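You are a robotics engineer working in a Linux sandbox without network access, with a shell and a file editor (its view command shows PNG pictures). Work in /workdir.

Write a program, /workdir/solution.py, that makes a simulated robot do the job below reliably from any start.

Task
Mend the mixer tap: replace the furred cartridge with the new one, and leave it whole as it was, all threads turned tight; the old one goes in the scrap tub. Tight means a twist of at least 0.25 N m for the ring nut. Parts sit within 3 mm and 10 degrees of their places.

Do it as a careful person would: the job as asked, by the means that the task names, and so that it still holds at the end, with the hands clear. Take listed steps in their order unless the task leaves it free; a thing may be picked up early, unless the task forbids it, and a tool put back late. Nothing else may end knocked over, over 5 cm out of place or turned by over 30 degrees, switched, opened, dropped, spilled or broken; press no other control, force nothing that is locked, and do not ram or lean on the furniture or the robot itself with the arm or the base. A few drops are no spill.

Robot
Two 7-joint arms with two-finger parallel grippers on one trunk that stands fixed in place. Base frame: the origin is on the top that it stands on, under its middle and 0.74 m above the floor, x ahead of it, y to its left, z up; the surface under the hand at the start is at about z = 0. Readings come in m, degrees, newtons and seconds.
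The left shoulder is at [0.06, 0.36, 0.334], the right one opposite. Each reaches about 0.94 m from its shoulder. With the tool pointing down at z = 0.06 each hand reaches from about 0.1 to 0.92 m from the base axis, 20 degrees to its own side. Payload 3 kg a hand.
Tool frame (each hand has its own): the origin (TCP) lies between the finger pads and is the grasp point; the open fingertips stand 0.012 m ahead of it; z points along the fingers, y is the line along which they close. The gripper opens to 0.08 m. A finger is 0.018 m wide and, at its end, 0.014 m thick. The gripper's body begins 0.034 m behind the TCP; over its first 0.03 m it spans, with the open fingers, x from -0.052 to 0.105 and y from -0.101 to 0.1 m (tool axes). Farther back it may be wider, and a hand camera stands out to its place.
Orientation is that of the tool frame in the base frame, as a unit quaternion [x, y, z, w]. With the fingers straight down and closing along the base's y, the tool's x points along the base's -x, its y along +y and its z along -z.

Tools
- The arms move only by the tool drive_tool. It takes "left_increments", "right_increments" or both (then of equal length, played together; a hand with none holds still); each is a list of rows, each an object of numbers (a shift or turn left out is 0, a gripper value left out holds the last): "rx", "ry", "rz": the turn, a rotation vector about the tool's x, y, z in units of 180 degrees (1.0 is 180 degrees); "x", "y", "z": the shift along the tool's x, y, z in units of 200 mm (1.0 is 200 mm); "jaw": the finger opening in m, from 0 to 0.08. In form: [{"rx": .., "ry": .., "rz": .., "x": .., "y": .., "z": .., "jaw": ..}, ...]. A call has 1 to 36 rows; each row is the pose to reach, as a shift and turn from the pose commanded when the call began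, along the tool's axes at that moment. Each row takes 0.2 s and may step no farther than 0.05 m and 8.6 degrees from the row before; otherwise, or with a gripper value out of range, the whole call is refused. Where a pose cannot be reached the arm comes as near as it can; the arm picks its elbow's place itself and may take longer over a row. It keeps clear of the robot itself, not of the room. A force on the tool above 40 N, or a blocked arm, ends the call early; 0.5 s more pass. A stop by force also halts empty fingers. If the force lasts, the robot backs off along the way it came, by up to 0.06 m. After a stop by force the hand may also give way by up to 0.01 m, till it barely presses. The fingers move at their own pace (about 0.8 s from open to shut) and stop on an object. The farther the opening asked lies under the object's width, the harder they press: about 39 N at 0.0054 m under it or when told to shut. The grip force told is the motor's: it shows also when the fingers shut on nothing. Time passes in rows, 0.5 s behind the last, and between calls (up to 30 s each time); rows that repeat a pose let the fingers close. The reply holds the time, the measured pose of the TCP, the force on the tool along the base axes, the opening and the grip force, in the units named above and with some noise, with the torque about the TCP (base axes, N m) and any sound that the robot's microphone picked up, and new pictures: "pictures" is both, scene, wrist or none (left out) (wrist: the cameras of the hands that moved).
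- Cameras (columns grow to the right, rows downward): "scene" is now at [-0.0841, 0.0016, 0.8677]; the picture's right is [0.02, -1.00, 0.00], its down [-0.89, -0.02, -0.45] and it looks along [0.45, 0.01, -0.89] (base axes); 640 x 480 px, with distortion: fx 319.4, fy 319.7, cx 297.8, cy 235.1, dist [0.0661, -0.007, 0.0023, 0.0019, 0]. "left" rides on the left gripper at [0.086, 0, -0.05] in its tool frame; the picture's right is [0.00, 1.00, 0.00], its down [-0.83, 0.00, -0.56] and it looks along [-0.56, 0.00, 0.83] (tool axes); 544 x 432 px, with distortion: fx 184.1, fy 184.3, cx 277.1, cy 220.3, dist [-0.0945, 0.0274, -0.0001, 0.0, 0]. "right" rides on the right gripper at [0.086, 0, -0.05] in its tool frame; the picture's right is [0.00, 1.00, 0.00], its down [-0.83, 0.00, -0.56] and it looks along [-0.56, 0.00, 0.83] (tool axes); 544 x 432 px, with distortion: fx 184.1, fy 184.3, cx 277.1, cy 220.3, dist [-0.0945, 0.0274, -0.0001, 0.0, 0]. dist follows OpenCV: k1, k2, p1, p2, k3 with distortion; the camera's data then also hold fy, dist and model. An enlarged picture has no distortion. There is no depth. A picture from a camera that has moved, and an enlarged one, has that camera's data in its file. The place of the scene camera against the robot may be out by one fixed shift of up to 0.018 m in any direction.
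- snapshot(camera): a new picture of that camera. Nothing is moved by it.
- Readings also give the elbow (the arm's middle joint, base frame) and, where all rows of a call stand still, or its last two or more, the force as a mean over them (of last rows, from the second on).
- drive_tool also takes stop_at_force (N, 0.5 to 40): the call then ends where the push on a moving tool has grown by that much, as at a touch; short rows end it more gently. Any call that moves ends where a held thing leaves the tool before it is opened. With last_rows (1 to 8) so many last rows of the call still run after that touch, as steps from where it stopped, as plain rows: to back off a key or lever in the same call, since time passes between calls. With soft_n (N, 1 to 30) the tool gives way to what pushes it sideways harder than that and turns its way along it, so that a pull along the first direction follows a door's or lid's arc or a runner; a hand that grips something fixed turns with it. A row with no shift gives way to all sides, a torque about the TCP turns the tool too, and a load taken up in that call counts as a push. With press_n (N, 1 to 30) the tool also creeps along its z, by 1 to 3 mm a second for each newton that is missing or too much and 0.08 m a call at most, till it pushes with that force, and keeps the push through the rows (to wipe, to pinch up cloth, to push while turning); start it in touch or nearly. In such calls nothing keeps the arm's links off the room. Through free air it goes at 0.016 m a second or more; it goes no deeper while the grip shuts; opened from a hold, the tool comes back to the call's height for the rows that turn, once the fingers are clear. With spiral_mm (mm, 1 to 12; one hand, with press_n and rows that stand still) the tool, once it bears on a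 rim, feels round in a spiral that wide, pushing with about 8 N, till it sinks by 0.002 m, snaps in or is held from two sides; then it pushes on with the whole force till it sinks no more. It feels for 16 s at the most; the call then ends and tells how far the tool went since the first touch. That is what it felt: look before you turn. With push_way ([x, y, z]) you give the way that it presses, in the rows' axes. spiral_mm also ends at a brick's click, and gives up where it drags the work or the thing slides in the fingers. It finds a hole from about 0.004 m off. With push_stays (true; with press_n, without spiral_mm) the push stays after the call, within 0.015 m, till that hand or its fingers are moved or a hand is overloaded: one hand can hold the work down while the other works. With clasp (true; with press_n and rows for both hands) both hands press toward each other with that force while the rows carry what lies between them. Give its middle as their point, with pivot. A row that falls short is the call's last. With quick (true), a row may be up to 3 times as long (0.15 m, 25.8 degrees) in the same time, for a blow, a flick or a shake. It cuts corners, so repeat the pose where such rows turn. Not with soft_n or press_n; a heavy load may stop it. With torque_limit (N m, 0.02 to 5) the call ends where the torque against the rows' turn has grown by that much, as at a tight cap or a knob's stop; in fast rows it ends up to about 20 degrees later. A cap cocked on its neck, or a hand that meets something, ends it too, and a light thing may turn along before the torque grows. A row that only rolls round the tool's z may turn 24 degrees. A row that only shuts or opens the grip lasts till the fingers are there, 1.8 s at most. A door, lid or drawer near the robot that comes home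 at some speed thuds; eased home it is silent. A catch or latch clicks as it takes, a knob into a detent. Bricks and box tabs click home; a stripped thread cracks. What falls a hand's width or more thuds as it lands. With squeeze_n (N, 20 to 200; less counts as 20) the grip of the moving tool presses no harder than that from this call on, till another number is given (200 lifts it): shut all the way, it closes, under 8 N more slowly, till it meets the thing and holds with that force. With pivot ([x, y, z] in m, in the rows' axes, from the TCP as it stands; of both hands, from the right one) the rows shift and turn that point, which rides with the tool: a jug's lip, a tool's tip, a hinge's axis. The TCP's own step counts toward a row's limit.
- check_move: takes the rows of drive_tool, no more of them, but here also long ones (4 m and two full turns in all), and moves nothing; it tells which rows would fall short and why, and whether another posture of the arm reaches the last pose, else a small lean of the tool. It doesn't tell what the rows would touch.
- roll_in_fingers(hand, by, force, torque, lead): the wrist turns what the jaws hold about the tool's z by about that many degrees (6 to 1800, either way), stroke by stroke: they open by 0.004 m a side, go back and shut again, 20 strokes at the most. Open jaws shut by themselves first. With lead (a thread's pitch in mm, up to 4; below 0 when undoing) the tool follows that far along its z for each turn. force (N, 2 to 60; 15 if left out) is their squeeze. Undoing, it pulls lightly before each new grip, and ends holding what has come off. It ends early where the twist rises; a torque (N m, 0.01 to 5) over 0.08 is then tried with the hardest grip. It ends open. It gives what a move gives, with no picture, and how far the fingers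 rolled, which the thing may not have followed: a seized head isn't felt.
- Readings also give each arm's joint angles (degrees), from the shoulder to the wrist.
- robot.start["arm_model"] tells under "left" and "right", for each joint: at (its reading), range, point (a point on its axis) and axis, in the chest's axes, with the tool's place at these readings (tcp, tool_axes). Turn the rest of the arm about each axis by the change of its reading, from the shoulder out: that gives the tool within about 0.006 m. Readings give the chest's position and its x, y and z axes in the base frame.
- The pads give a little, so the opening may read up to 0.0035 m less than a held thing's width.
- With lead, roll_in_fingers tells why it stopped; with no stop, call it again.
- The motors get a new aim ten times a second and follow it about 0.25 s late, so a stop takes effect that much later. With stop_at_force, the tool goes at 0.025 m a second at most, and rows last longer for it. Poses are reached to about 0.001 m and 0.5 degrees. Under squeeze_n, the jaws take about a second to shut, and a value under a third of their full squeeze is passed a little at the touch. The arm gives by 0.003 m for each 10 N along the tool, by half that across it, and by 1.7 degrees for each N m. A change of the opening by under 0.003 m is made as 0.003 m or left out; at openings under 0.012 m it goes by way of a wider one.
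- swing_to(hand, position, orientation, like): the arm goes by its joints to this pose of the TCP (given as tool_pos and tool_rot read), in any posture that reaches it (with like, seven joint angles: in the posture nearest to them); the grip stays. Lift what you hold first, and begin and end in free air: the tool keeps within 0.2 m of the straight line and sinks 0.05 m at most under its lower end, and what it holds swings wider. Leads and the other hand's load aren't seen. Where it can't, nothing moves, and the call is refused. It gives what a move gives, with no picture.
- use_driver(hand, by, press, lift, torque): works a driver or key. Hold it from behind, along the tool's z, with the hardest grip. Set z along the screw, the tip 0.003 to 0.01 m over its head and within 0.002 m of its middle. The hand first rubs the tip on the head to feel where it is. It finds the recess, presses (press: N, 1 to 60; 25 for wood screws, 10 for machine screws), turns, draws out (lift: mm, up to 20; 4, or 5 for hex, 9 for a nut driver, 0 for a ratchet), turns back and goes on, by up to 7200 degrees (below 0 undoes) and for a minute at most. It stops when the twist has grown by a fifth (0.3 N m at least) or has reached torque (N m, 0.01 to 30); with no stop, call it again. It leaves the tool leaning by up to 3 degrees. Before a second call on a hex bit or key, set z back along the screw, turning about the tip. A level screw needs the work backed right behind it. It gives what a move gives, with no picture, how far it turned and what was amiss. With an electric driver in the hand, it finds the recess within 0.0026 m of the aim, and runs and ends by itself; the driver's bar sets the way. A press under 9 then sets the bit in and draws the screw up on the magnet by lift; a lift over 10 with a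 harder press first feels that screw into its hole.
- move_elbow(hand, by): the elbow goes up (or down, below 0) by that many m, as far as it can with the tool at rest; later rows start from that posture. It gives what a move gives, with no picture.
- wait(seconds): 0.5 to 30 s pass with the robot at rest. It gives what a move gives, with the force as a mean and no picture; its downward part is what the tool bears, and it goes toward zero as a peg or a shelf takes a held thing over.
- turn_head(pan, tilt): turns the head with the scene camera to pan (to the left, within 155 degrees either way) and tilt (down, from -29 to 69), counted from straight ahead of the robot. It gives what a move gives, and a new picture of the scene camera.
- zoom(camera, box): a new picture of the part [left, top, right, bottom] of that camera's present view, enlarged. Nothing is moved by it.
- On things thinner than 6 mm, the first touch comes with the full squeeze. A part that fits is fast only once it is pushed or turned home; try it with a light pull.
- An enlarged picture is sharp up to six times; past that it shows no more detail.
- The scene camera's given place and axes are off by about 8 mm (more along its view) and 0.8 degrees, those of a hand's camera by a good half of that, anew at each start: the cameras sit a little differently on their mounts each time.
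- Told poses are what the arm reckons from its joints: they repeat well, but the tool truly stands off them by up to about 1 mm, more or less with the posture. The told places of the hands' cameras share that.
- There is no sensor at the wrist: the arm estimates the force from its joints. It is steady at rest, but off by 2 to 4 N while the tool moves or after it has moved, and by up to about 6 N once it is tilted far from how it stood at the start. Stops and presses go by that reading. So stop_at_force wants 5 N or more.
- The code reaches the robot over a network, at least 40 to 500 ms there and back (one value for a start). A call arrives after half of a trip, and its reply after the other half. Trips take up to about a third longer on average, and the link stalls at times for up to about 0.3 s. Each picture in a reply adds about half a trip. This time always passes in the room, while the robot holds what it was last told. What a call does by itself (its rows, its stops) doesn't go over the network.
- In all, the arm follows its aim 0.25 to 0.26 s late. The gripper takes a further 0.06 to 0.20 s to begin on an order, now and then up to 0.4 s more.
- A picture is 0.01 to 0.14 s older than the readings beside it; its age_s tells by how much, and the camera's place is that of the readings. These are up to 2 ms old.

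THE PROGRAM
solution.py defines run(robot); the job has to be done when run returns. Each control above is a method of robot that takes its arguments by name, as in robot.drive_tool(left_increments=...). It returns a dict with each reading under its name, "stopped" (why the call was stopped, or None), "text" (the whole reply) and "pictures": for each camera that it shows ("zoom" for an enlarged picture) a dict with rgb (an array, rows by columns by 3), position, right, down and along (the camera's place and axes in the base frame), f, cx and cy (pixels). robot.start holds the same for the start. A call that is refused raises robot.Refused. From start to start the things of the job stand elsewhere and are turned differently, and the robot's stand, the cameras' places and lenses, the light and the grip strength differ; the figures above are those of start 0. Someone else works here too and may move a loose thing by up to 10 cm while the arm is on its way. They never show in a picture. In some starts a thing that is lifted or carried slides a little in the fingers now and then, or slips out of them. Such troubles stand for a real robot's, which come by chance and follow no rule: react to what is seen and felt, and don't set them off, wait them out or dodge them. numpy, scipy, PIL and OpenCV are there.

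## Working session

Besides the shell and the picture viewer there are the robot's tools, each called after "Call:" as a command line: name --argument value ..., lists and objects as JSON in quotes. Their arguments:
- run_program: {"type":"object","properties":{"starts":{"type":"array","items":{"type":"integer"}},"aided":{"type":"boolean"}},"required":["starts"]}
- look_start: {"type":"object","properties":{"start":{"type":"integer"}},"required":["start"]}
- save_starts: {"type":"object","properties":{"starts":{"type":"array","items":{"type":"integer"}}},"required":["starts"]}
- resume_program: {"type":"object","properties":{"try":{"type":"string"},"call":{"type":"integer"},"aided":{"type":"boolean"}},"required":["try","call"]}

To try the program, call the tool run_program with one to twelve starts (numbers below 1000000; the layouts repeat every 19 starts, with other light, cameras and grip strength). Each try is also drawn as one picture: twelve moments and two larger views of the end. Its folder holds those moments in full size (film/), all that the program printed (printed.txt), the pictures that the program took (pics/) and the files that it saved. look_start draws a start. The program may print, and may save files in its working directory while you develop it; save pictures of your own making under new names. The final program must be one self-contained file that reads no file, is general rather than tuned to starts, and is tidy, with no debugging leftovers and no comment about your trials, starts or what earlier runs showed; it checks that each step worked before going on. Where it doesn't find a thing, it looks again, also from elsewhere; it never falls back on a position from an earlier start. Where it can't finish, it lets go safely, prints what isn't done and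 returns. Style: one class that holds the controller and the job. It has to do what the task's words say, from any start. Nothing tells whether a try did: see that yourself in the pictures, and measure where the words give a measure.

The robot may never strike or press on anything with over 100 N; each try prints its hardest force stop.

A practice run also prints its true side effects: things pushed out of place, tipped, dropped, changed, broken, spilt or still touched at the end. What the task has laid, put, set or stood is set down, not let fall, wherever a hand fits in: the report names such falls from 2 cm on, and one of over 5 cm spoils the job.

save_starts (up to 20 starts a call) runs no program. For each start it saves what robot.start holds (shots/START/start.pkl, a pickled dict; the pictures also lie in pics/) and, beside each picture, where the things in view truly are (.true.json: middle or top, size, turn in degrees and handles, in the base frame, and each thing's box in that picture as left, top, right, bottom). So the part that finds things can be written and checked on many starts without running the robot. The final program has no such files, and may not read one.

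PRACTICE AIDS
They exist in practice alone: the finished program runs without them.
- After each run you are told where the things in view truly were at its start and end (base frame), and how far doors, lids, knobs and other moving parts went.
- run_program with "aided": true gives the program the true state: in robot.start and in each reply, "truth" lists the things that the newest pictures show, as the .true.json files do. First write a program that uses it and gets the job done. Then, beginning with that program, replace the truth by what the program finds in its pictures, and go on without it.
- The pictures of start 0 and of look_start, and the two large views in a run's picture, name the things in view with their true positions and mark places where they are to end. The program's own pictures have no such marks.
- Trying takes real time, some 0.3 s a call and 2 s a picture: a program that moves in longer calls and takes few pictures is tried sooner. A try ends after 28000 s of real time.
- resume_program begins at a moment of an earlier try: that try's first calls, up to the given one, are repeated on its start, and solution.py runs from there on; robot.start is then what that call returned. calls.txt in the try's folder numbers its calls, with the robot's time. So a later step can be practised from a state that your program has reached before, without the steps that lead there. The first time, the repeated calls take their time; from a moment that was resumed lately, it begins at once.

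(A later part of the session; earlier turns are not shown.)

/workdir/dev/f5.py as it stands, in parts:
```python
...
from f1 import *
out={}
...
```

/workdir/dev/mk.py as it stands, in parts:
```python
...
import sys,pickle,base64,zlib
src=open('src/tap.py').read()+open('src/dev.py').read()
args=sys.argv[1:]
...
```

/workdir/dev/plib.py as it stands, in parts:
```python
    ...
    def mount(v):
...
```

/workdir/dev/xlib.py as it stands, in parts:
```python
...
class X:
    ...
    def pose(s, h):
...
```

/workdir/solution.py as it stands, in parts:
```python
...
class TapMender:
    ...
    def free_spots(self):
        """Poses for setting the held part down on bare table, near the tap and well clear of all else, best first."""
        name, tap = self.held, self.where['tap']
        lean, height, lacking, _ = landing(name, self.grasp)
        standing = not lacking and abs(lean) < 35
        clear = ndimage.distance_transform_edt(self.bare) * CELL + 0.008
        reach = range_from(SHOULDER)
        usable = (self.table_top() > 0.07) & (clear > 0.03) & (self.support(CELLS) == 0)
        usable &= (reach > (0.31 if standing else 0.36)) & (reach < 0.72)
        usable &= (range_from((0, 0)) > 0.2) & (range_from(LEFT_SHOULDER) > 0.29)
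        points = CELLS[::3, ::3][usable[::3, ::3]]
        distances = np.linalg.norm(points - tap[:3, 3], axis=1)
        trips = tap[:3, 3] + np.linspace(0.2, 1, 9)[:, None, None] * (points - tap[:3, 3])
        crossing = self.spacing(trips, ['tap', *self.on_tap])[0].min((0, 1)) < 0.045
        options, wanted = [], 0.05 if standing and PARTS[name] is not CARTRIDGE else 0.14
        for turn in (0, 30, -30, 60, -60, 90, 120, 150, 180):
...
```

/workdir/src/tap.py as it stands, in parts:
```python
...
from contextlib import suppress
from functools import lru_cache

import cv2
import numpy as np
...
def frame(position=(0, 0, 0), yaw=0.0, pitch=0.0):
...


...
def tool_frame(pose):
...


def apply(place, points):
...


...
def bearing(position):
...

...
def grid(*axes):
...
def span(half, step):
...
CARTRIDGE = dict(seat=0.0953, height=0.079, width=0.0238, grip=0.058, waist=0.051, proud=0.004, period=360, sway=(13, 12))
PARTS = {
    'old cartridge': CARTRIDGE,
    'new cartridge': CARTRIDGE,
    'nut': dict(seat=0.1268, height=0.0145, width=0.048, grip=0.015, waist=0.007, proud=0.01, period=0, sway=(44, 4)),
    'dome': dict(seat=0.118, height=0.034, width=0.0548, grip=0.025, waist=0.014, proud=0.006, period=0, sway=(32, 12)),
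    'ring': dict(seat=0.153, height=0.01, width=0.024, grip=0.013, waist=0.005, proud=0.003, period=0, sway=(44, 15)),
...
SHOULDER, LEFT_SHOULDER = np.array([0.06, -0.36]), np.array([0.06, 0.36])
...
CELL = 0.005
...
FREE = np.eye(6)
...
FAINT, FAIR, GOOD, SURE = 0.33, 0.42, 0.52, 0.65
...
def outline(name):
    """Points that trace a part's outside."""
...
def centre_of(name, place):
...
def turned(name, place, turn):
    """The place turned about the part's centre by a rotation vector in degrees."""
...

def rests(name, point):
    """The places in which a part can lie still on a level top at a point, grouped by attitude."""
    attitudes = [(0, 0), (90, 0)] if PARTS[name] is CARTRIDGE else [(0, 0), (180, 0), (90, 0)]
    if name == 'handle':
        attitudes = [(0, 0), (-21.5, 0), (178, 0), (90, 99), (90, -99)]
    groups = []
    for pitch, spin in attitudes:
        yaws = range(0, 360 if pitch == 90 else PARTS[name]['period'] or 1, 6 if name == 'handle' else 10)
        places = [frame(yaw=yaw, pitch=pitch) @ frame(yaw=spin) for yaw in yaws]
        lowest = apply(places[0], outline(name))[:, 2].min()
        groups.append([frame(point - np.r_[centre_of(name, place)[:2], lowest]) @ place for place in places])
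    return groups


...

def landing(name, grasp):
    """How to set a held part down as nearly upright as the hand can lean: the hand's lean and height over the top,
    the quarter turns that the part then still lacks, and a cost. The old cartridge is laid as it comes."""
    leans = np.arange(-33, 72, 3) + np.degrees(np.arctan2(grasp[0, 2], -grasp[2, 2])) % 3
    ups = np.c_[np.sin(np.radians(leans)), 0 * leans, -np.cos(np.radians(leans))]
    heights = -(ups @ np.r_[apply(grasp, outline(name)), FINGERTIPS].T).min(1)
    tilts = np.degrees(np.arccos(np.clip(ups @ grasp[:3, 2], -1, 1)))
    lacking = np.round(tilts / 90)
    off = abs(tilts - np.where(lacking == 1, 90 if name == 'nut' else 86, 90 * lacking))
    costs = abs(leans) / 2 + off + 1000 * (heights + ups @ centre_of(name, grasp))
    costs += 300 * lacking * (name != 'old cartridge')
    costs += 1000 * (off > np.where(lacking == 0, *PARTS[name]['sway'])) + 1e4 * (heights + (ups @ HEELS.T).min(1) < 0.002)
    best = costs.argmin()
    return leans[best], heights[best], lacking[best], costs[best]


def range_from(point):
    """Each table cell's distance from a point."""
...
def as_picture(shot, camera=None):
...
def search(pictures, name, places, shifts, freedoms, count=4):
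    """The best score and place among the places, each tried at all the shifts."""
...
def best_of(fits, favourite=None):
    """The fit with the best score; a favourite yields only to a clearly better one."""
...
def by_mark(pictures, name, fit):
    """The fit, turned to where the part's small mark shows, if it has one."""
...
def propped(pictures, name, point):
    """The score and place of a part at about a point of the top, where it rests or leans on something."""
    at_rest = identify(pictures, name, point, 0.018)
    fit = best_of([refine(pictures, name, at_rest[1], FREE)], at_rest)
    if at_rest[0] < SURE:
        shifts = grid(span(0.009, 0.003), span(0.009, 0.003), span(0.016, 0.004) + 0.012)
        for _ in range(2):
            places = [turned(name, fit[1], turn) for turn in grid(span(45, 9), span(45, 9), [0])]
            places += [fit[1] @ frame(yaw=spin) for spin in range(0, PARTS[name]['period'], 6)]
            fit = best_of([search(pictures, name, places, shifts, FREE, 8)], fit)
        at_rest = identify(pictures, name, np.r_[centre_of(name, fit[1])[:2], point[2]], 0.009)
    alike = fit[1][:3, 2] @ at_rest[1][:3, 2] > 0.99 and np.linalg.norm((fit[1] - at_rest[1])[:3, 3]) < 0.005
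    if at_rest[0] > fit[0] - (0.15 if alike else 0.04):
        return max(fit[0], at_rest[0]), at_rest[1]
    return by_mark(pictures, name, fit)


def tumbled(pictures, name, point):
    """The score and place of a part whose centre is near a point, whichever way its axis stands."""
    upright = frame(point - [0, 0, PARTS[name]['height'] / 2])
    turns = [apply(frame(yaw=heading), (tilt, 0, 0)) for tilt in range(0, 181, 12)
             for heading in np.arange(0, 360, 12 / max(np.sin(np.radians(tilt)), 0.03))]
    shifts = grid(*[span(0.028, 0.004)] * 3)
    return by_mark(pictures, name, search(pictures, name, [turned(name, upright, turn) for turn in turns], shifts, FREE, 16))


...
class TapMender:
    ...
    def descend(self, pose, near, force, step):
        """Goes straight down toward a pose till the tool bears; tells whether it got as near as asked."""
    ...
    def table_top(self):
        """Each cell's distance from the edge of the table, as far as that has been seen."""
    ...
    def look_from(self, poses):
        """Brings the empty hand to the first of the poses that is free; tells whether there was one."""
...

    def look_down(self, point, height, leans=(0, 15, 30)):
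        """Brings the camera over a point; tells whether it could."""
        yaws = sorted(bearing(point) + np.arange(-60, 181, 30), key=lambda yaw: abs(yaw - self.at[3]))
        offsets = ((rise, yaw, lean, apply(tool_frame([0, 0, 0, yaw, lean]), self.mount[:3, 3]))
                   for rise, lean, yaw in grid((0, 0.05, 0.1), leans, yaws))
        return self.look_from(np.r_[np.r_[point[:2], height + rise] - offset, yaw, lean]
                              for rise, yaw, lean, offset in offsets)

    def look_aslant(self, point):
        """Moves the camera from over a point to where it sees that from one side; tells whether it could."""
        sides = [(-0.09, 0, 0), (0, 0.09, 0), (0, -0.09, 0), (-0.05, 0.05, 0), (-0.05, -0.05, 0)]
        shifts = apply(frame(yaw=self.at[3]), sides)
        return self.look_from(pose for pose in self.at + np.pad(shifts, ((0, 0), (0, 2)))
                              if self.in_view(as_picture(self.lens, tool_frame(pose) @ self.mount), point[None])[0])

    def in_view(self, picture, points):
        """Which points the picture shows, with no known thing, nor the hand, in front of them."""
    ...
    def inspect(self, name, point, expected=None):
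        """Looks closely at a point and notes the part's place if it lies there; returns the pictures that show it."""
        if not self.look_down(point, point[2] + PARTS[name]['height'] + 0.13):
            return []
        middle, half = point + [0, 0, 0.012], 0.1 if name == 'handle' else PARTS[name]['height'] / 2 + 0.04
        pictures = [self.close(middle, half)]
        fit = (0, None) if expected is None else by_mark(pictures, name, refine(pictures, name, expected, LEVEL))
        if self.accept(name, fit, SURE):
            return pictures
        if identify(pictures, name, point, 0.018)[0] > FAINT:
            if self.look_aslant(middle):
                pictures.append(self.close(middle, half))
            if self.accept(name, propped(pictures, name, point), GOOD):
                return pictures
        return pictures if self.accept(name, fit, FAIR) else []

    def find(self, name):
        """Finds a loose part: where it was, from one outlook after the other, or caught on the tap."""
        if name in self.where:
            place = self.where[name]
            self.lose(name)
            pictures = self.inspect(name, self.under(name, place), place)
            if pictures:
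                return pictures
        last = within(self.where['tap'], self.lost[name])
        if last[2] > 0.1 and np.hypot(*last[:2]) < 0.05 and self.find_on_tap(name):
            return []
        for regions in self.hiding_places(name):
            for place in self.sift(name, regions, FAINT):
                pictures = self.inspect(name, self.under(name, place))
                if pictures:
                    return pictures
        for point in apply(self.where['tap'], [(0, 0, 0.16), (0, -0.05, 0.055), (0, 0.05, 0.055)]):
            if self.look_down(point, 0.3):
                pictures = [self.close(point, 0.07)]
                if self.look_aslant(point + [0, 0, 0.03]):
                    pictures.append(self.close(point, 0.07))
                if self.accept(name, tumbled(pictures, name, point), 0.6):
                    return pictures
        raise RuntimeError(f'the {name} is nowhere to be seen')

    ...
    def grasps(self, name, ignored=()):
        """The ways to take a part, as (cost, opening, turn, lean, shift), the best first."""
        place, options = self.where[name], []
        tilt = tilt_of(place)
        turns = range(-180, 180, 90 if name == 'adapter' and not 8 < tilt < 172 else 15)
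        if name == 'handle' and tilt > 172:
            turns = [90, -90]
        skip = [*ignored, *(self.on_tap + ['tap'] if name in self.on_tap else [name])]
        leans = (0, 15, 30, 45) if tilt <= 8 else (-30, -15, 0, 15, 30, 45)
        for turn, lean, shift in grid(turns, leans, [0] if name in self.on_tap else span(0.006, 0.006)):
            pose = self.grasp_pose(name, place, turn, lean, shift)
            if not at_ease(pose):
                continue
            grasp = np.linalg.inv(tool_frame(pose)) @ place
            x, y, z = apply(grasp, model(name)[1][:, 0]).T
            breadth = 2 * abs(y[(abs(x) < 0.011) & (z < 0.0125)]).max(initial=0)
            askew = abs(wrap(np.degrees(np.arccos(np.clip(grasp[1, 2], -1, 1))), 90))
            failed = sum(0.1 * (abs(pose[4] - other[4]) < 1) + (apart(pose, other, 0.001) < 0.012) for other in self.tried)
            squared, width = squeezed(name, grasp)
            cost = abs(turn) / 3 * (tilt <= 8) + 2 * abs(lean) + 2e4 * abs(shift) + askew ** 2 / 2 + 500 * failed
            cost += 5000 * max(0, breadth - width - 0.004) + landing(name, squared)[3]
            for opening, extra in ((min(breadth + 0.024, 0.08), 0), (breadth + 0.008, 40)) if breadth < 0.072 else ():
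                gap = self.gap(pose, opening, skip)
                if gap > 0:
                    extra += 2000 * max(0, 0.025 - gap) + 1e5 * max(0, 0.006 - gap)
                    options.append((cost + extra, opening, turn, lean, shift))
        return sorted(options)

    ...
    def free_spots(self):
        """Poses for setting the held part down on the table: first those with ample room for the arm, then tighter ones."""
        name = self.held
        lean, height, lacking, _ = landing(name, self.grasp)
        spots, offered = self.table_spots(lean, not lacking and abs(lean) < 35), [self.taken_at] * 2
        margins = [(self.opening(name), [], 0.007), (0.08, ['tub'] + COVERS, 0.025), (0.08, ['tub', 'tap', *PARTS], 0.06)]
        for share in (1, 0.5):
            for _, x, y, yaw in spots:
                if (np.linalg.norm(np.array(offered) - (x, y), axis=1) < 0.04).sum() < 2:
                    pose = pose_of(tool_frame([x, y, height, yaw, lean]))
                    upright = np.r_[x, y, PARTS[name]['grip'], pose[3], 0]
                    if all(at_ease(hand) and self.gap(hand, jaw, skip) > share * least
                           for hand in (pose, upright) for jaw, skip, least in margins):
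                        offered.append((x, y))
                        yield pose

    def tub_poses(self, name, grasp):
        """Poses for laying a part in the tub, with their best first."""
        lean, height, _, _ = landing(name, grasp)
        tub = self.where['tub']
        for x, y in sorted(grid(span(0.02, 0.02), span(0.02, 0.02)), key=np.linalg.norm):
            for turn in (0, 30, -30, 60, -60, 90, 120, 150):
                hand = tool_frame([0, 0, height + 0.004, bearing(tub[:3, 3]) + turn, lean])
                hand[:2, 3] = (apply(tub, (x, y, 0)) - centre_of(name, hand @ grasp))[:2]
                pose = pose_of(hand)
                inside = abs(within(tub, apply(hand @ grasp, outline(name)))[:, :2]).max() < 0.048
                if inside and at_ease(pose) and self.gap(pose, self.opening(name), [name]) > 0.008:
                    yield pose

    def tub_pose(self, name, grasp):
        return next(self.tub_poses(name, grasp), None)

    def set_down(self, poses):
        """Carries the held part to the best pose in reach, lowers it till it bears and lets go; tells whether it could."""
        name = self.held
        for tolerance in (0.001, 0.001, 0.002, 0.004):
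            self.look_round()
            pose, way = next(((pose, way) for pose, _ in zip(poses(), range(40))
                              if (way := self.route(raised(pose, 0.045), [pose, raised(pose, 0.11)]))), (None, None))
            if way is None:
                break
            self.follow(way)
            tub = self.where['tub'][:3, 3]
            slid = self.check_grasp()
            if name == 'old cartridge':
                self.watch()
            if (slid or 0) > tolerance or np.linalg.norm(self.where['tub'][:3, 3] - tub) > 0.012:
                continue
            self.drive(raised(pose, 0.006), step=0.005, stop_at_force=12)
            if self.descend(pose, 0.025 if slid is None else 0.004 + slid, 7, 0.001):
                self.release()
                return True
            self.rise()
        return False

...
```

View /tmp/m.png

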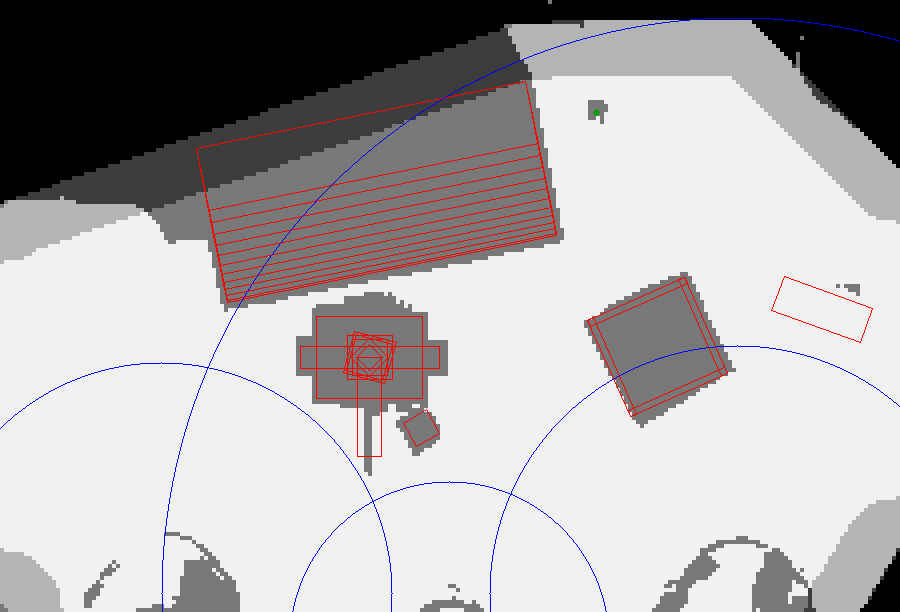

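```bash
cd /workdir; python - <<'E'
s=open('src/tap.py').read()
def rep(a,b):
    global s
    assert s.count(a)==1,(s.count(a),a)
    s=s.replace(a,b)

# --- leaning parts
rep('''def rests(name, point):
    """The places in which a part can lie still on a level top at a point, grouped by attitude."""
    attitudes = [(0, 0), (90, 0)] if PARTS[name] is CARTRIDGE else [(0, 0), (180, 0), (90, 0)]
    if name == 'handle':
        attitudes = [(0, 0), (-21.5, 0), (178, 0), (90, 99), (90, -99)]
    groups = []
    for pitch, spin in attitudes:
        yaws = range(0, 360 if pitch == 90 else PARTS[name]['period'] or 1, 6 if name == 'handle' else 10)
        places = [frame(yaw=yaw, pitch=pitch) @ frame(yaw=spin) for yaw in yaws]
        lowest = apply(places[0], outline(name))[:, 2].min()
        groups.append([frame(point - np.r_[centre_of(name, place)[:2], lowest]) @ place for place in places])
    return groups
''','''def lowered(name, place, point):
    """The place, shifted so that the part touches a level top with its centre over a point of that."""
    return frame(point - np.r_[centre_of(name, place)[:2], apply(place, outline(name))[:, 2].min()]) @ place


def rests(name, point):
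    """The places in which a part can lie still on a level top at a point, grouped by attitude."""
    attitudes = [(0, 0), (90, 0)] if PARTS[name] is CARTRIDGE else [(0, 0), (180, 0), (90, 0)]
    if name == 'handle':
        attitudes = [(0, 0), (-21.5, 0), (178, 0), (90, 99), (90, -99)]
    groups = []
    for pitch, spin in attitudes:
        yaws = range(0, 360 if pitch == 90 else PARTS[name]['period'] or 1, 6 if name == 'handle' else 10)
        groups.append([lowered(name, frame(yaw=yaw, pitch=pitch) @ frame(yaw=spin), point) for yaw in yaws])
    return groups


def tilts(step):
    """Rotation vectors, about a step apart, that tip an upright axis every way."""
    return [apply(frame(yaw=heading), (tilt, 0, 0)) for tilt in range(0, 181, step)
            for heading in np.arange(0, 360, step / max(np.sin(np.radians(tilt)), 0.02))]
''')
rep('''    if at_rest[0] < SURE:
        shifts = grid(span(0.009, 0.003), span(0.009, 0.003), span(0.016, 0.004) + 0.012)
''','''    if at_rest[0] < SURE:
        places = [lowered(name, turned(name, frame(), turn), point) for turn in tilts(8)]
        fit = best_of([search(pictures, name, places, grid(span(0.024, 0.003), span(0.024, 0.003), [0]), FREE, 16)], fit)
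        shifts = grid(span(0.009, 0.003), span(0.009, 0.003), span(0.016, 0.004) + 0.012)
''')
rep('''    upright = frame(point - [0, 0, PARTS[name]['height'] / 2])
    turns = [apply(frame(yaw=heading), (tilt, 0, 0)) for tilt in range(0, 181, 12)
             for heading in np.arange(0, 360, 12 / max(np.sin(np.radians(tilt)), 0.03))]
    shifts = grid(*[span(0.028, 0.004)] * 3)
    return by_mark(pictures, name, search(pictures, name, [turned(name, upright, turn) for turn in turns], shifts, FREE, 16))
''','''    places = [turned(name, frame(point - [0, 0, PARTS[name]['height'] / 2]), turn) for turn in tilts(12)]
    return by_mark(pictures, name, search(pictures, name, places, grid(*[span(0.028, 0.004)] * 3), FREE, 16))
''')

# --- landings
rep('''def landing(name, grasp):
    """How to set a held part down as nearly upright as the hand can lean: the hand's lean and height over the top,
    the quarter turns that the part then still lacks, and a cost. The old cartridge is laid as it comes."""
''','''def landings(name, grasp):
    """The ways to set a held part down, first that which leaves it most nearly upright: the hand's lean and height over
    the top, the quarter turns that the part then still lacks, and a cost. The old cartridge is laid as it comes."""
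''')
rep('''    tilts = np.degrees(np.arccos(np.clip(ups @ grasp[:3, 2], -1, 1)))
    lacking = np.round(tilts / 90)
    off = abs(tilts - np.where(lacking == 1, 90 if name == 'nut' else 86, 90 * lacking))
''','''    tilt = np.degrees(np.arccos(np.clip(ups @ grasp[:3, 2], -1, 1)))
    lacking = np.round(tilt / 90)
    off = abs(tilt - np.where(lacking == 1, 90 if name == 'nut' else 86, 90 * lacking))
''')
rep('''    best = costs.argmin()
    return leans[best], heights[best], lacking[best], costs[best]
''','''    return np.c_[leans, heights, lacking, costs][np.argsort(costs, kind='stable')]
''')
rep("landing(name, squared)[3]","landings(name, squared)[0, 3]")
rep("lean, height, lacking, _ = landing(name, self.grasp)","lean, height, lacking, _ = landings(name, self.grasp)[0]")
rep('''    def tub_poses(self, name, grasp):
        """Poses for laying a part in the tub, with their best first."""
        lean, height, _, _ = landing(name, grasp)
        tub = self.where['tub']
        for x, y in sorted(grid(span(0.02, 0.02), span(0.02, 0.02)), key=np.linalg.norm):
            for turn in (0, 30, -30, 60, -60, 90, 120, 150):
                hand''','''    def tub_poses(self, name, grasp, choices=None):
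        """Poses for laying a part in the tub in any of its best few landings, with their best first."""
        tub, spots = self.where['tub'], sorted(grid(span(0.02, 0.02), span(0.02, 0.02)), key=np.linalg.norm)
        for lean, height, _, cost in landings(name, grasp)[:choices:2]:
            for (x, y), turn in product(spots, (0, 30, -30, 60, -60, 90, 120, 150)) if cost < 1e4 else ():
                hand''')
rep("return next(self.tub_poses(name, grasp), None)","return next(self.tub_poses(name, grasp, 1), None)")
rep("from functools import lru_cache\n","from functools import lru_cache\nfrom itertools import product\n")

# --- a part that hangs lower than it was seen to
rep("for tolerance in (0.001, 0.001, 0.002, 0.004):","for tolerance, leeway in ((0.001, 0.004), (0.001, 0.004), (0.002, 0.004), (0.004, 0.05)):")
rep("if self.descend(pose, 0.025 if slid is None else 0.004 + slid, 7, 0.001):","if self.descend(pose, leeway + (0.021 if slid is None else slid), 7, 0.001):")

# --- looking at a part in a corner
rep('''    def look_down(self, point, height, leans=(0, 15, 30)):
        """Brings the camera over a point; tells whether it could."""
        yaws = sorted(bearing(point) + np.arange(-60, 181, 30), key=lambda yaw: abs(yaw - self.at[3]))
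        offsets = ((rise, yaw, lean, apply(tool_frame([0, 0, 0, yaw, lean]), self.mount[:3, 3]))
                   for rise, lean, yaw in grid((0, 0.05, 0.1), leans, yaws))
        return self.look_from(np.r_[np.r_[point[:2], height + rise] - offset, yaw, lean]
                              for rise, yaw, lean, offset in offsets)

    def look_aslant(self, point):
        """Moves the camera from over a point to where it sees that from one side; tells whether it could."""
        sides = [(-0.09, 0, 0), (0, 0.09, 0), (0, -0.09, 0), (-0.05, 0.05, 0), (-0.05, -0.05, 0)]
        shifts = apply(frame(yaw=self.at[3]), sides)
        return self.look_from(pose for pose in self.at + np.pad(shifts, ((0, 0), (0, 2)))
                              if self.in_view(as_picture(self.lens, tool_frame(pose) @ self.mount), point[None])[0])
''','''    def overhead(self, point, height, leans=(0, 15, 30)):
        """Poses that bring the camera over a point, at a height or a little more."""
        yaws = sorted(bearing(point) + np.arange(-60, 181, 30), key=lambda yaw: abs(yaw - self.at[3]))
        return [np.r_[np.r_[point[:2], height + rise] - apply(tool_frame([0, 0, 0, yaw, lean]), self.mount[:3, 3]), yaw, lean]
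                for rise, lean, yaw in grid((0, 0.05, 0.1), leans, yaws)]

    def look_down(self, point, height, leans=(0, 15, 30)):
        return self.look_from(self.overhead(point, height, leans))

    def look_aslant(self, point, *poses):
        """Brings the camera to one side of any of the poses, with a point in view; tells whether it could."""
        sides = [(-0.09, 0, 0), (0, 0.09, 0), (0, -0.09, 0), (-0.05, 0.05, 0), (-0.05, -0.05, 0)]
        shifted = (pose + np.r_[apply(frame(yaw=pose[3]), side), 0, 0] for pose, side in product(poses, sides))
        return self.look_from(pose for pose in shifted
                              if self.in_view(as_picture(self.lens, tool_frame(pose) @ self.mount), point[None])[0])
''')
rep('''        if not self.look_down(point, point[2] + PARTS[name]['height'] + 0.13):
            return []
        middle, half = point + [0, 0, 0.012], 0.1 if name == 'handle' else PARTS[name]['height'] / 2 + 0.04
''','''        middle, half = point + [0, 0, 0.012], 0.1 if name == 'handle' else PARTS[name]['height'] / 2 + 0.04
        poses = self.overhead(point, point[2] + PARTS[name]['height'] + 0.13)
        if not self.look_from(poses) and not self.look_aslant(middle, *poses):
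            return []
''')
rep("            if self.look_aslant(middle):\n","            if self.look_aslant(middle, self.at):\n")
rep("if self.look_aslant(point + [0, 0, 0.03]):","if self.look_aslant(point + [0, 0, 0.03], self.at):")
open('src/tap.py','w').write(s)
E
awk 'length>125{print FILENAME": "FNR": "length}' src/tap.py; python -m pyflakes src/tap.py 2>/dev/null; grep -n "landing(" src/tap.py dev/*.py | head; (time python dev/f5.py) > /tmp/f5_after.txt 2>&1; grep BAD /tmp/f5_after.txt; tail -4 /tmp/f5_after.txt
```

```text
src/tap.py: 705: 128
src/tap.py: 860: 126
src/tap.py: 1260: 127
dev/g1.py:14:        pose=m.grasp_pose(name,P,*g[2:]); gr=squeezed(name,np.linalg.inv(tool_frame(pose))@P)[0]; L=landing(name,gr)
0 handle 2 91 q 0.33 tilt 90 26.9s BAD

real	5m21.498s
user	5m21.388s
sys	0m0.260s
```

```bash
cd /workdir; for n in 705 860 1260; do sed -n "$((n-1)),$((n+1))p" src/tap.py; echo; done; awk '{print length}' src/tap.py | sort -n | uniq -c | tail -12
```

```text
    def unwind(self):
        """Swings the empty arm to its plain posture, high over the tap, once its upper joints have wound against each other."""
        if self.held or 'wall' not in self.where or abs(self.now['right_joint angles'][2]) < 45:

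        yaws = sorted(bearing(point) + np.arange(-60, 181, 30), key=lambda yaw: abs(yaw - self.at[3]))
        return [np.r_[np.r_[point[:2], height + rise] - apply(tool_frame([0, 0, 0, yaw, lean]), self.mount[:3, 3]), yaw, lean]
                for rise, lean, yaw in grid((0, 0.05, 0.1), leans, yaws)]

        name, tap = self.held, self.where['tap']
        clear, inland, reach = ndimage.distance_transform_edt(self.bare) * CELL + 0.008, self.table_top(), range_from(SHOULDER)
        usable = (inland > 0.05) & (clear > 0.03) & (self.support(CELLS) == 0)

      4 117
      9 118
      6 119
      6 120
     10 121
      6 122
     10 123
      5 124
      4 125
      1 126
      1 127
      1 128
```

```bash
cd /workdir; python - <<'E'
s=open('src/tap.py').read()
def rep(a,b):
    global s
    assert s.count(a)==1,(s.count(a),a)
    s=s.replace(a,b)
rep('"""Swings the empty arm to its plain posture, high over the tap, once its upper joints have wound against each other."""','"""Swings the empty arm to its plain posture, high over the tap, once its upper joints have wound up."""')
rep('''        return [np.r_[np.r_[point[:2], height + rise] - apply(tool_frame([0, 0, 0, yaw, lean]), self.mount[:3, 3]), yaw, lean]
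                for rise, lean, yaw in grid((0, 0.05, 0.1), leans, yaws)]
''','''        poses = [np.r_[point[:2], height + rise, yaw, lean] for rise, lean, yaw in grid((0, 0.05, 0.1), leans, yaws)]
        return [np.r_[apply(tool_frame(pose), -self.mount[:3, 3]), pose[3:]] for pose in poses]
''')
rep('''        clear, inland, reach = ndimage.distance_transform_edt(self.bare) * CELL + 0.008, self.table_top(), range_from(SHOULDER)
''','''        clear = ndimage.distance_transform_edt(self.bare) * CELL + 0.008
        inland, reach = self.table_top(), range_from(SHOULDER)
''')
open('src/tap.py','w').write(s)
E
python dev/mk.py src/drop.py; python -c "import ast;ast.parse(open('solution.py').read())"
```

```text
(no output)
```

Call:
run_program --starts '[229,235,237,238,239,240,241,242,243,244,245,246]' --aided true

```text
start 229: the program ran to its end; ended at 1371 s after 718 calls; force stops 1, the hardest at 40 N; side effects: mx dome is still touched; picture: runs/050_start229/film.png
truly, at the start (base frame, m): new cartridge middle [0.273, -0.073, 0.04], turned 28.0 degrees; dome cover middle [0.355, 0.05, 0.135], turned -90.0 degrees; mixer handle middle [0.318, 0.05, 0.174], turned -90.0 degrees; scrap tub top [0.308, -0.241, 0.004], turned 26.0 degrees
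truly, at the end (base frame, m): new cartridge middle [0.354, 0.051, 0.135], turned -91.0 degrees; hot stop ring middle [0.445, -0.412, 0.005], turned -90.0 degrees; ring nut middle [0.355, 0.05, 0.134], turned -102.0 degrees; dome cover middle [0.613, -0.489, 0.032], turned -90.0 degrees; mixer handle middle [0.335, 0.248, 0.018], turned -90.0 degrees; furred cartridge middle [0.314, -0.258, 0.023], turned 110.0 degrees; scrap tub top [0.312, -0.262, 0.004], turned 18.0 degrees; scrap tub middle [0.312, -0.262, 0.02], turned 18.0 degrees
Could not fit the dome: the arm was stopped on its way: out of reach. Not done: fit the dome, fit the ring, fit the adapter, fit the handle, leave the old cartridge in the tub, draw the hand clear.

start 235: the program ran to its end; ended at 496 s after 320 calls; force stops 0; side effects: none; picture: runs/050_start235/film.png
truly, at the start (base frame, m): new cartridge middle [0.221, 0.084, 0.04], turned 17.0 degrees; dome cover middle [0.355, 0.2, 0.135], turned -90.0 degrees; mixer handle middle [0.318, 0.2, 0.174], turned -90.0 degrees; scrap tub top [0.267, -0.169, 0.004], turned -107.0 degrees; leaflet middle [0.613, 0.213, 0.133], turned -103.0 degrees
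truly, at the end (base frame, m): new cartridge middle [0.221, 0.084, 0.04], turned 17.0 degrees; hot stop ring middle [0.4, -0.081, 0.005], turned -90.0 degrees; stem adapter middle [0.476, -0.097, 0.008], turned -30.0 degrees; ring nut middle [0.536, -0.171, 0.007], turned -131.0 degrees; dome cover middle [0.43, -0.171, 0.017], turned -90.0 degrees; mixer handle middle [0.327, 0.001, 0.018], turned -100.0 degrees; furred cartridge middle [0.302, -0.08, 0.017], turned 51.0 degrees; scrap tub top [0.267, -0.169, 0.004], turned -107.0 degrees; scrap tub middle [0.267, -0.169, 0.02], turned -107.0 degrees; leaflet middle [0.613, 0.213, 0.133], turned -103.0 degrees
Could not scrap the old cartridge: the fingers cannot get at the old cartridge. Not done: scrap the old cartridge, fit the new cartridge, fit the nut, fit the dome, fit the ring, fit the adapter, fit

start 237: the program ran to its end; ended at 620 s after 209 calls; force stops 0; side effects: none; picture: runs/050_start237/film.png
truly, at the start (base frame, m): new cartridge middle [0.266, 0.037, 0.04], turned 164.0 degrees; dome cover middle [0.355, 0.1, 0.135], turned -90.0 degrees; mixer handle middle [0.318, 0.1, 0.174], turned -90.0 degrees; scrap tub top [0.369, -0.256, 0.004], turned -64.0 degrees; leaflet middle [0.556, 0.093, 0.133], turned -78.0 degrees; scrap tub middle [0.369, -0.256, 0.02], turned -64.0 degrees
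truly, at the end (base frame, m): hot stop ring middle [0.355, 0.1, 0.158], turned -90.0 degrees; stem adapter middle [0.355, 0.1, 0.171], turned -90.0 degrees; dome cover middle [0.355, 0.1, 0.135], turned -90.0 degrees; mixer handle middle [0.201, 0.091, 0.015], turned 92.0 degrees; scrap tub top [0.369, -0.256, 0.004], turned -64.0 degrees; leaflet middle [0.556, 0.093, 0.133], turned -78.0 degrees
Could not take off the handle: the fingers cannot get at the handle. Not done: take off the handle, take off the adapter, take off the ring, take off the dome, take off the nut, scrap the old cartridg

start 238: the program ran to its end; ended at 1701 s after 1135 calls; force stops 0; side effects: none; picture: runs/050_start238/film.png
truly, at the start (base frame, m): new cartridge middle [0.262, -0.143, 0.04], turned -176.0 degrees; dome cover middle [0.355, 0.1, 0.135], turned -90.0 degrees; mixer handle middle [0.318, 0.1, 0.174], turned -90.0 degrees; scrap tub top [0.168, 0.101, 0.004], turned 51.0 degrees; leaflet middle [0.562, 0.225, 0.133], turned -80.0 degrees
truly, at the end (base frame, m): dome cover middle [0.355, 0.1, 0.135], turned -79.0 degrees; mixer handle middle [0.318, 0.099, 0.174], turned -88.0 degrees; furred cartridge middle [0.154, 0.083, 0.044], turned -44.0 degrees; scrap tub top [0.168, 0.101, 0.004], turned 51.0 degrees; leaflet middle [0.562, 0.225, 0.133], turned -80.0 degrees; scrap tub middle [0.168, 0.101, 0.02], turned 51.0 degrees
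The tap is whole again with the new cartridge in it, and the old one is in the tub.

start 239: the program ran to its end; ended at 1437 s after 902 calls; force stops 0; side effects: none; picture: runs/050_start239/film.png
truly, at the start (base frame, m): new cartridge middle [0.229, -0.035, 0.04], turned -63.0 degrees; dome cover middle [0.355, 0.1, 0.135], turned -90.0 degrees; mixer handle middle [0.318, 0.1, 0.174], turned -90.0 degrees; scrap tub top [0.346, -0.23, 0.004], turned -105.0 degrees; leaflet middle [0.617, 0.112, 0.133], turned -87.0 degrees
truly, at the end (base frame, m): dome cover middle [0.355, 0.1, 0.135], turned 161.0 degrees; mixer handle middle [0.318, 0.1, 0.174], turned -90.0 degrees; furred cartridge middle [0.352, -0.228, 0.044], turned -57.0 degrees; scrap tub top [0.346, -0.23, 0.004], turned -105.0 degrees; leaflet middle [0.617, 0.112, 0.133], turned -87.0 degrees; scrap tub middle [0.346, -0.23, 0.02], turned -105.0 degrees
The tap is whole again with the new cartridge in it, and the old one is in the tub.

start 240: the program ran to its end; ended at 1268 s after 754 calls; force stops 0; side effects: none; picture: runs/050_start240/film.png
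truly, at the start (base frame, m): new cartridge middle [0.391, 0.034, 0.04], turned -160.0 degrees; dome cover middle [0.305, 0.15, 0.135], turned -90.0 degrees; mixer handle middle [0.268, 0.15, 0.174], turned -90.0 degrees; scrap tub top [0.273, -0.126, 0.004], turned 32.0 degrees; leaflet middle [0.58, 0.042, 0.133], turned -97.0 degrees
truly, at the end (base frame, m): new cartridge middle [0.303, 0.15, 0.134], turned -91.0 degrees; dome cover middle [0.305, 0.15, 0.135], turned -50.0 degrees; mixer handle middle [0.268, 0.15, 0.174], turned -90.0 degrees; furred cartridge middle [0.269, -0.133, 0.044], turned -44.0 degrees; scrap tub top [0.273, -0.126, 0.004], turned 32.0 degrees; leaflet middle [0.581, 0.042, 0.133], turned -97.0 degrees; scrap tub middle [0.273, -0.126, 0.02], turned 32.0 degrees
The tap is whole again with the new cartridge in it, and the old one is in the tub.

start 241: the program ran to its end; ended at 1009 s after 693 calls; force stops 0; side effects: none; picture: runs/050_start241/film.png
truly, at the start (base frame, m): new cartridge middle [0.401, -0.079, 0.04], turned 92.0 degrees; dome cover middle [0.355, 0.1, 0.135], turned -90.0 degrees; mixer handle middle [0.318, 0.1, 0.174], turned -90.0 degrees; scrap tub top [0.203, -0.086, 0.004], turned 128.0 degrees; leaflet middle [0.585, 0.085, 0.133], turned -79.0 degrees
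truly, at the end (base frame, m): new cartridge middle [0.354, 0.1, 0.134], turned -90.0 degrees; dome cover middle [0.355, 0.1, 0.135], turned -89.0 degrees; mixer handle middle [0.318, 0.099, 0.174], turned -89.0 degrees; furred cartridge middle [0.205, -0.084, 0.044], turned -28.0 degrees; scrap tub top [0.203, -0.086, 0.004], turned 128.0 degrees; leaflet middle [0.585, 0.085, 0.133], turned -79.0 degrees; scrap tub middle [0.203, -0.086, 0.02], turned 128.0 degrees
The tap is whole again with the new cartridge in it, and the old one is in the tub.

start 242: the program ran to its end; ended at 1427 s after 860 calls; force stops 0; side effects: none; picture: runs/050_start242/film.png
truly, at the start (base frame, m): new cartridge middle [0.428, 0.111, 0.04], turned 10.0 degrees; dome cover middle [0.305, 0.15, 0.135], turned -90.0 degrees; mixer handle middle [0.268, 0.15, 0.174], turned -90.0 degrees; scrap tub top [0.386, -0.15, 0.004], turned 2.0 degrees; leaflet middle [0.581, 0.241, 0.133], turned -85.0 degrees; scrap tub middle [0.386, -0.15, 0.02], turned 2.0 degrees
truly, at the end (base frame, m): new cartridge middle [0.303, 0.15, 0.134], turned -88.0 degrees; dome cover middle [0.305, 0.15, 0.135], turned -30.0 degrees; mixer handle middle [0.268, 0.149, 0.174], turned -89.0 degrees; furred cartridge middle [0.393, -0.151, 0.044], turned -58.0 degrees; scrap tub top [0.386, -0.15, 0.004], turned 2.0 degrees; leaflet middle [0.581, 0.241, 0.133], turned -85.0 degrees; scrap tub middle [0.386, -0.15, 0.02], turned 2.0 degrees
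The tap is whole again with the new cartridge in it, and the old one is in the tub.

start 243: the program ran to its end; ended at 1397 s after 808 calls; force stops 0; side effects: none; picture: runs/050_start243/film.png
truly, at the start (base frame, m): new cartridge middle [0.425, 0.16, 0.04], turned 138.0 degrees; dome cover middle [0.355, 0.1, 0.135], turned -90.0 degrees; mixer handle middle [0.318, 0.1, 0.174], turned -90.0 degrees; scrap tub top [0.154, -0.136, 0.004], turned 35.0 degrees; leaflet middle [0.642, 0.029, 0.133], turned -85.0 degrees
truly, at the end (base frame, m): new cartridge middle [0.353, 0.1, 0.134], turned -90.0 degrees; dome cover middle [0.355, 0.1, 0.135], turned -89.0 degrees; mixer handle middle [0.318, 0.1, 0.174], turned -90.0 degrees; furred cartridge middle [0.15, -0.14, 0.021], turned -21.0 degrees; scrap tub top [0.152, -0.137, 0.004], turned 36.0 degrees; leaflet middle [0.642, 0.029, 0.133], turned -85.0 degrees; scrap tub middle [0.152, -0.137, 0.02], turned 36.0 degrees
The tap is whole again with the new cartridge in it, and the old one is in the tub.

start 244: the program ran to its end; ended at 521 s after 257 calls; force stops 0; side effects: none; picture: runs/050_start244/film.png
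truly, at the start (base frame, m): new cartridge middle [0.256, 0.149, 0.04], turned 145.0 degrees; dome cover middle [0.355, 0.1, 0.135], turned -90.0 degrees; mixer handle middle [0.318, 0.1, 0.174], turned -90.0 degrees; scrap tub top [0.291, -0.177, 0.004], turned -99.0 degrees; leaflet middle [0.54, 0.189, 0.133], turned -83.0 degrees
truly, at the end (base frame, m): new cartridge middle [0.299, 0.183, 0.016], turned 125.0 degrees; hot stop ring middle [0.355, 0.1, 0.158], turned -90.0 degrees; stem adapter middle [0.221, 0.077, 0.008], turned 34.0 degrees; dome cover middle [0.355, 0.1, 0.135], turned -90.0 degrees; mixer handle middle [0.174, -0.008, 0.018], turned -60.0 degrees; furred cartridge middle [0.353, 0.1, 0.134], turned -90.0 degrees; scrap tub top [0.291, -0.177, 0.004], turned -99.0 degrees; scrap tub middle [0.291, -0.177, 0.02], turned -99.0 degrees; leaflet middle [0.54, 0.189, 0.133], turned -83.0 degrees
Could not take off the adapter: the fingers cannot get at the adapter. Not done: take off the adapter, take off the ring, take off the dome, take off the nut, scrap the old cartridge, fit the new cart

start 245: the program ran to its end; ended at 1287 s after 716 calls; force stops 1, the hardest at 41 N; side effects: none; picture: runs/050_start245/film.png
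truly, at the start (base frame, m): new cartridge middle [0.202, 0.187, 0.04], turned 39.0 degrees; dome cover middle [0.355, 0.15, 0.135], turned -90.0 degrees; mixer handle middle [0.318, 0.15, 0.174], turned -90.0 degrees; scrap tub top [0.307, -0.068, 0.004], turned 32.0 degrees; leaflet middle [0.58, 0.147, 0.133], turned -83.0 degrees
truly, at the end (base frame, m): new cartridge middle [0.354, 0.15, 0.134], turned -90.0 degrees; dome cover middle [0.355, 0.15, 0.135], turned -91.0 degrees; mixer handle middle [0.318, 0.149, 0.174], turned -89.0 degrees; furred cartridge middle [0.306, -0.066, 0.023], turned 142.0 degrees; scrap tub top [0.307, -0.068, 0.004], turned 32.0 degrees; leaflet middle [0.58, 0.147, 0.133], turned -83.0 degrees; scrap tub middle [0.307, -0.068, 0.02], turned 32.0 degrees
The tap is whole again with the new cartridge in it, and the old one is in the tub.

start 246: the program ran to its end; ended at 1090 s after 697 calls; force stops 1, the hardest at 40 N; side effects: none; picture: runs/050_start246/film.png
truly, at the start (base frame, m): new cartridge middle [0.257, -0.077, 0.04], turned -175.0 degrees; dome cover middle [0.255, 0.1, 0.135], turned -90.0 degrees; mixer handle middle [0.218, 0.1, 0.174], turned -90.0 degrees; scrap tub top [0.131, -0.062, 0.004], turned -3.0 degrees; leaflet middle [0.455, 0.048, 0.133], turned -90.0 degrees
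truly, at the end (base frame, m): new cartridge middle [0.253, 0.1, 0.135], turned -90.0 degrees; hot stop ring middle [0.342, 0.037, 0.005], turned -44.0 degrees; stem adapter middle [0.43, -0.335, 0.008], turned -90.0 degrees; ring nut middle [0.255, 0.1, 0.134], turned -82.0 degrees; dome cover middle [0.255, 0.1, 0.135], turned -97.0 degrees; mixer handle middle [0.352, -0.308, 0.018], turned -30.0 degrees; furred cartridge middle [0.128, -0.061, 0.044], turned -12.0 degrees; scrap tub top [0.127, -0.062, 0.004], turned -1.0 degrees; leaflet middle [0.455, 0.048, 0.133], turned -90.0 degrees; scrap tub middle [0.127, -0.062, 0.02], turned -1.0 degrees
Could not fit the ring: the fingers cannot get at the ring. Not done: fit the ring, fit the adapter, fit the handle, leave the old cartridge in the tub, draw the hand clear.
```

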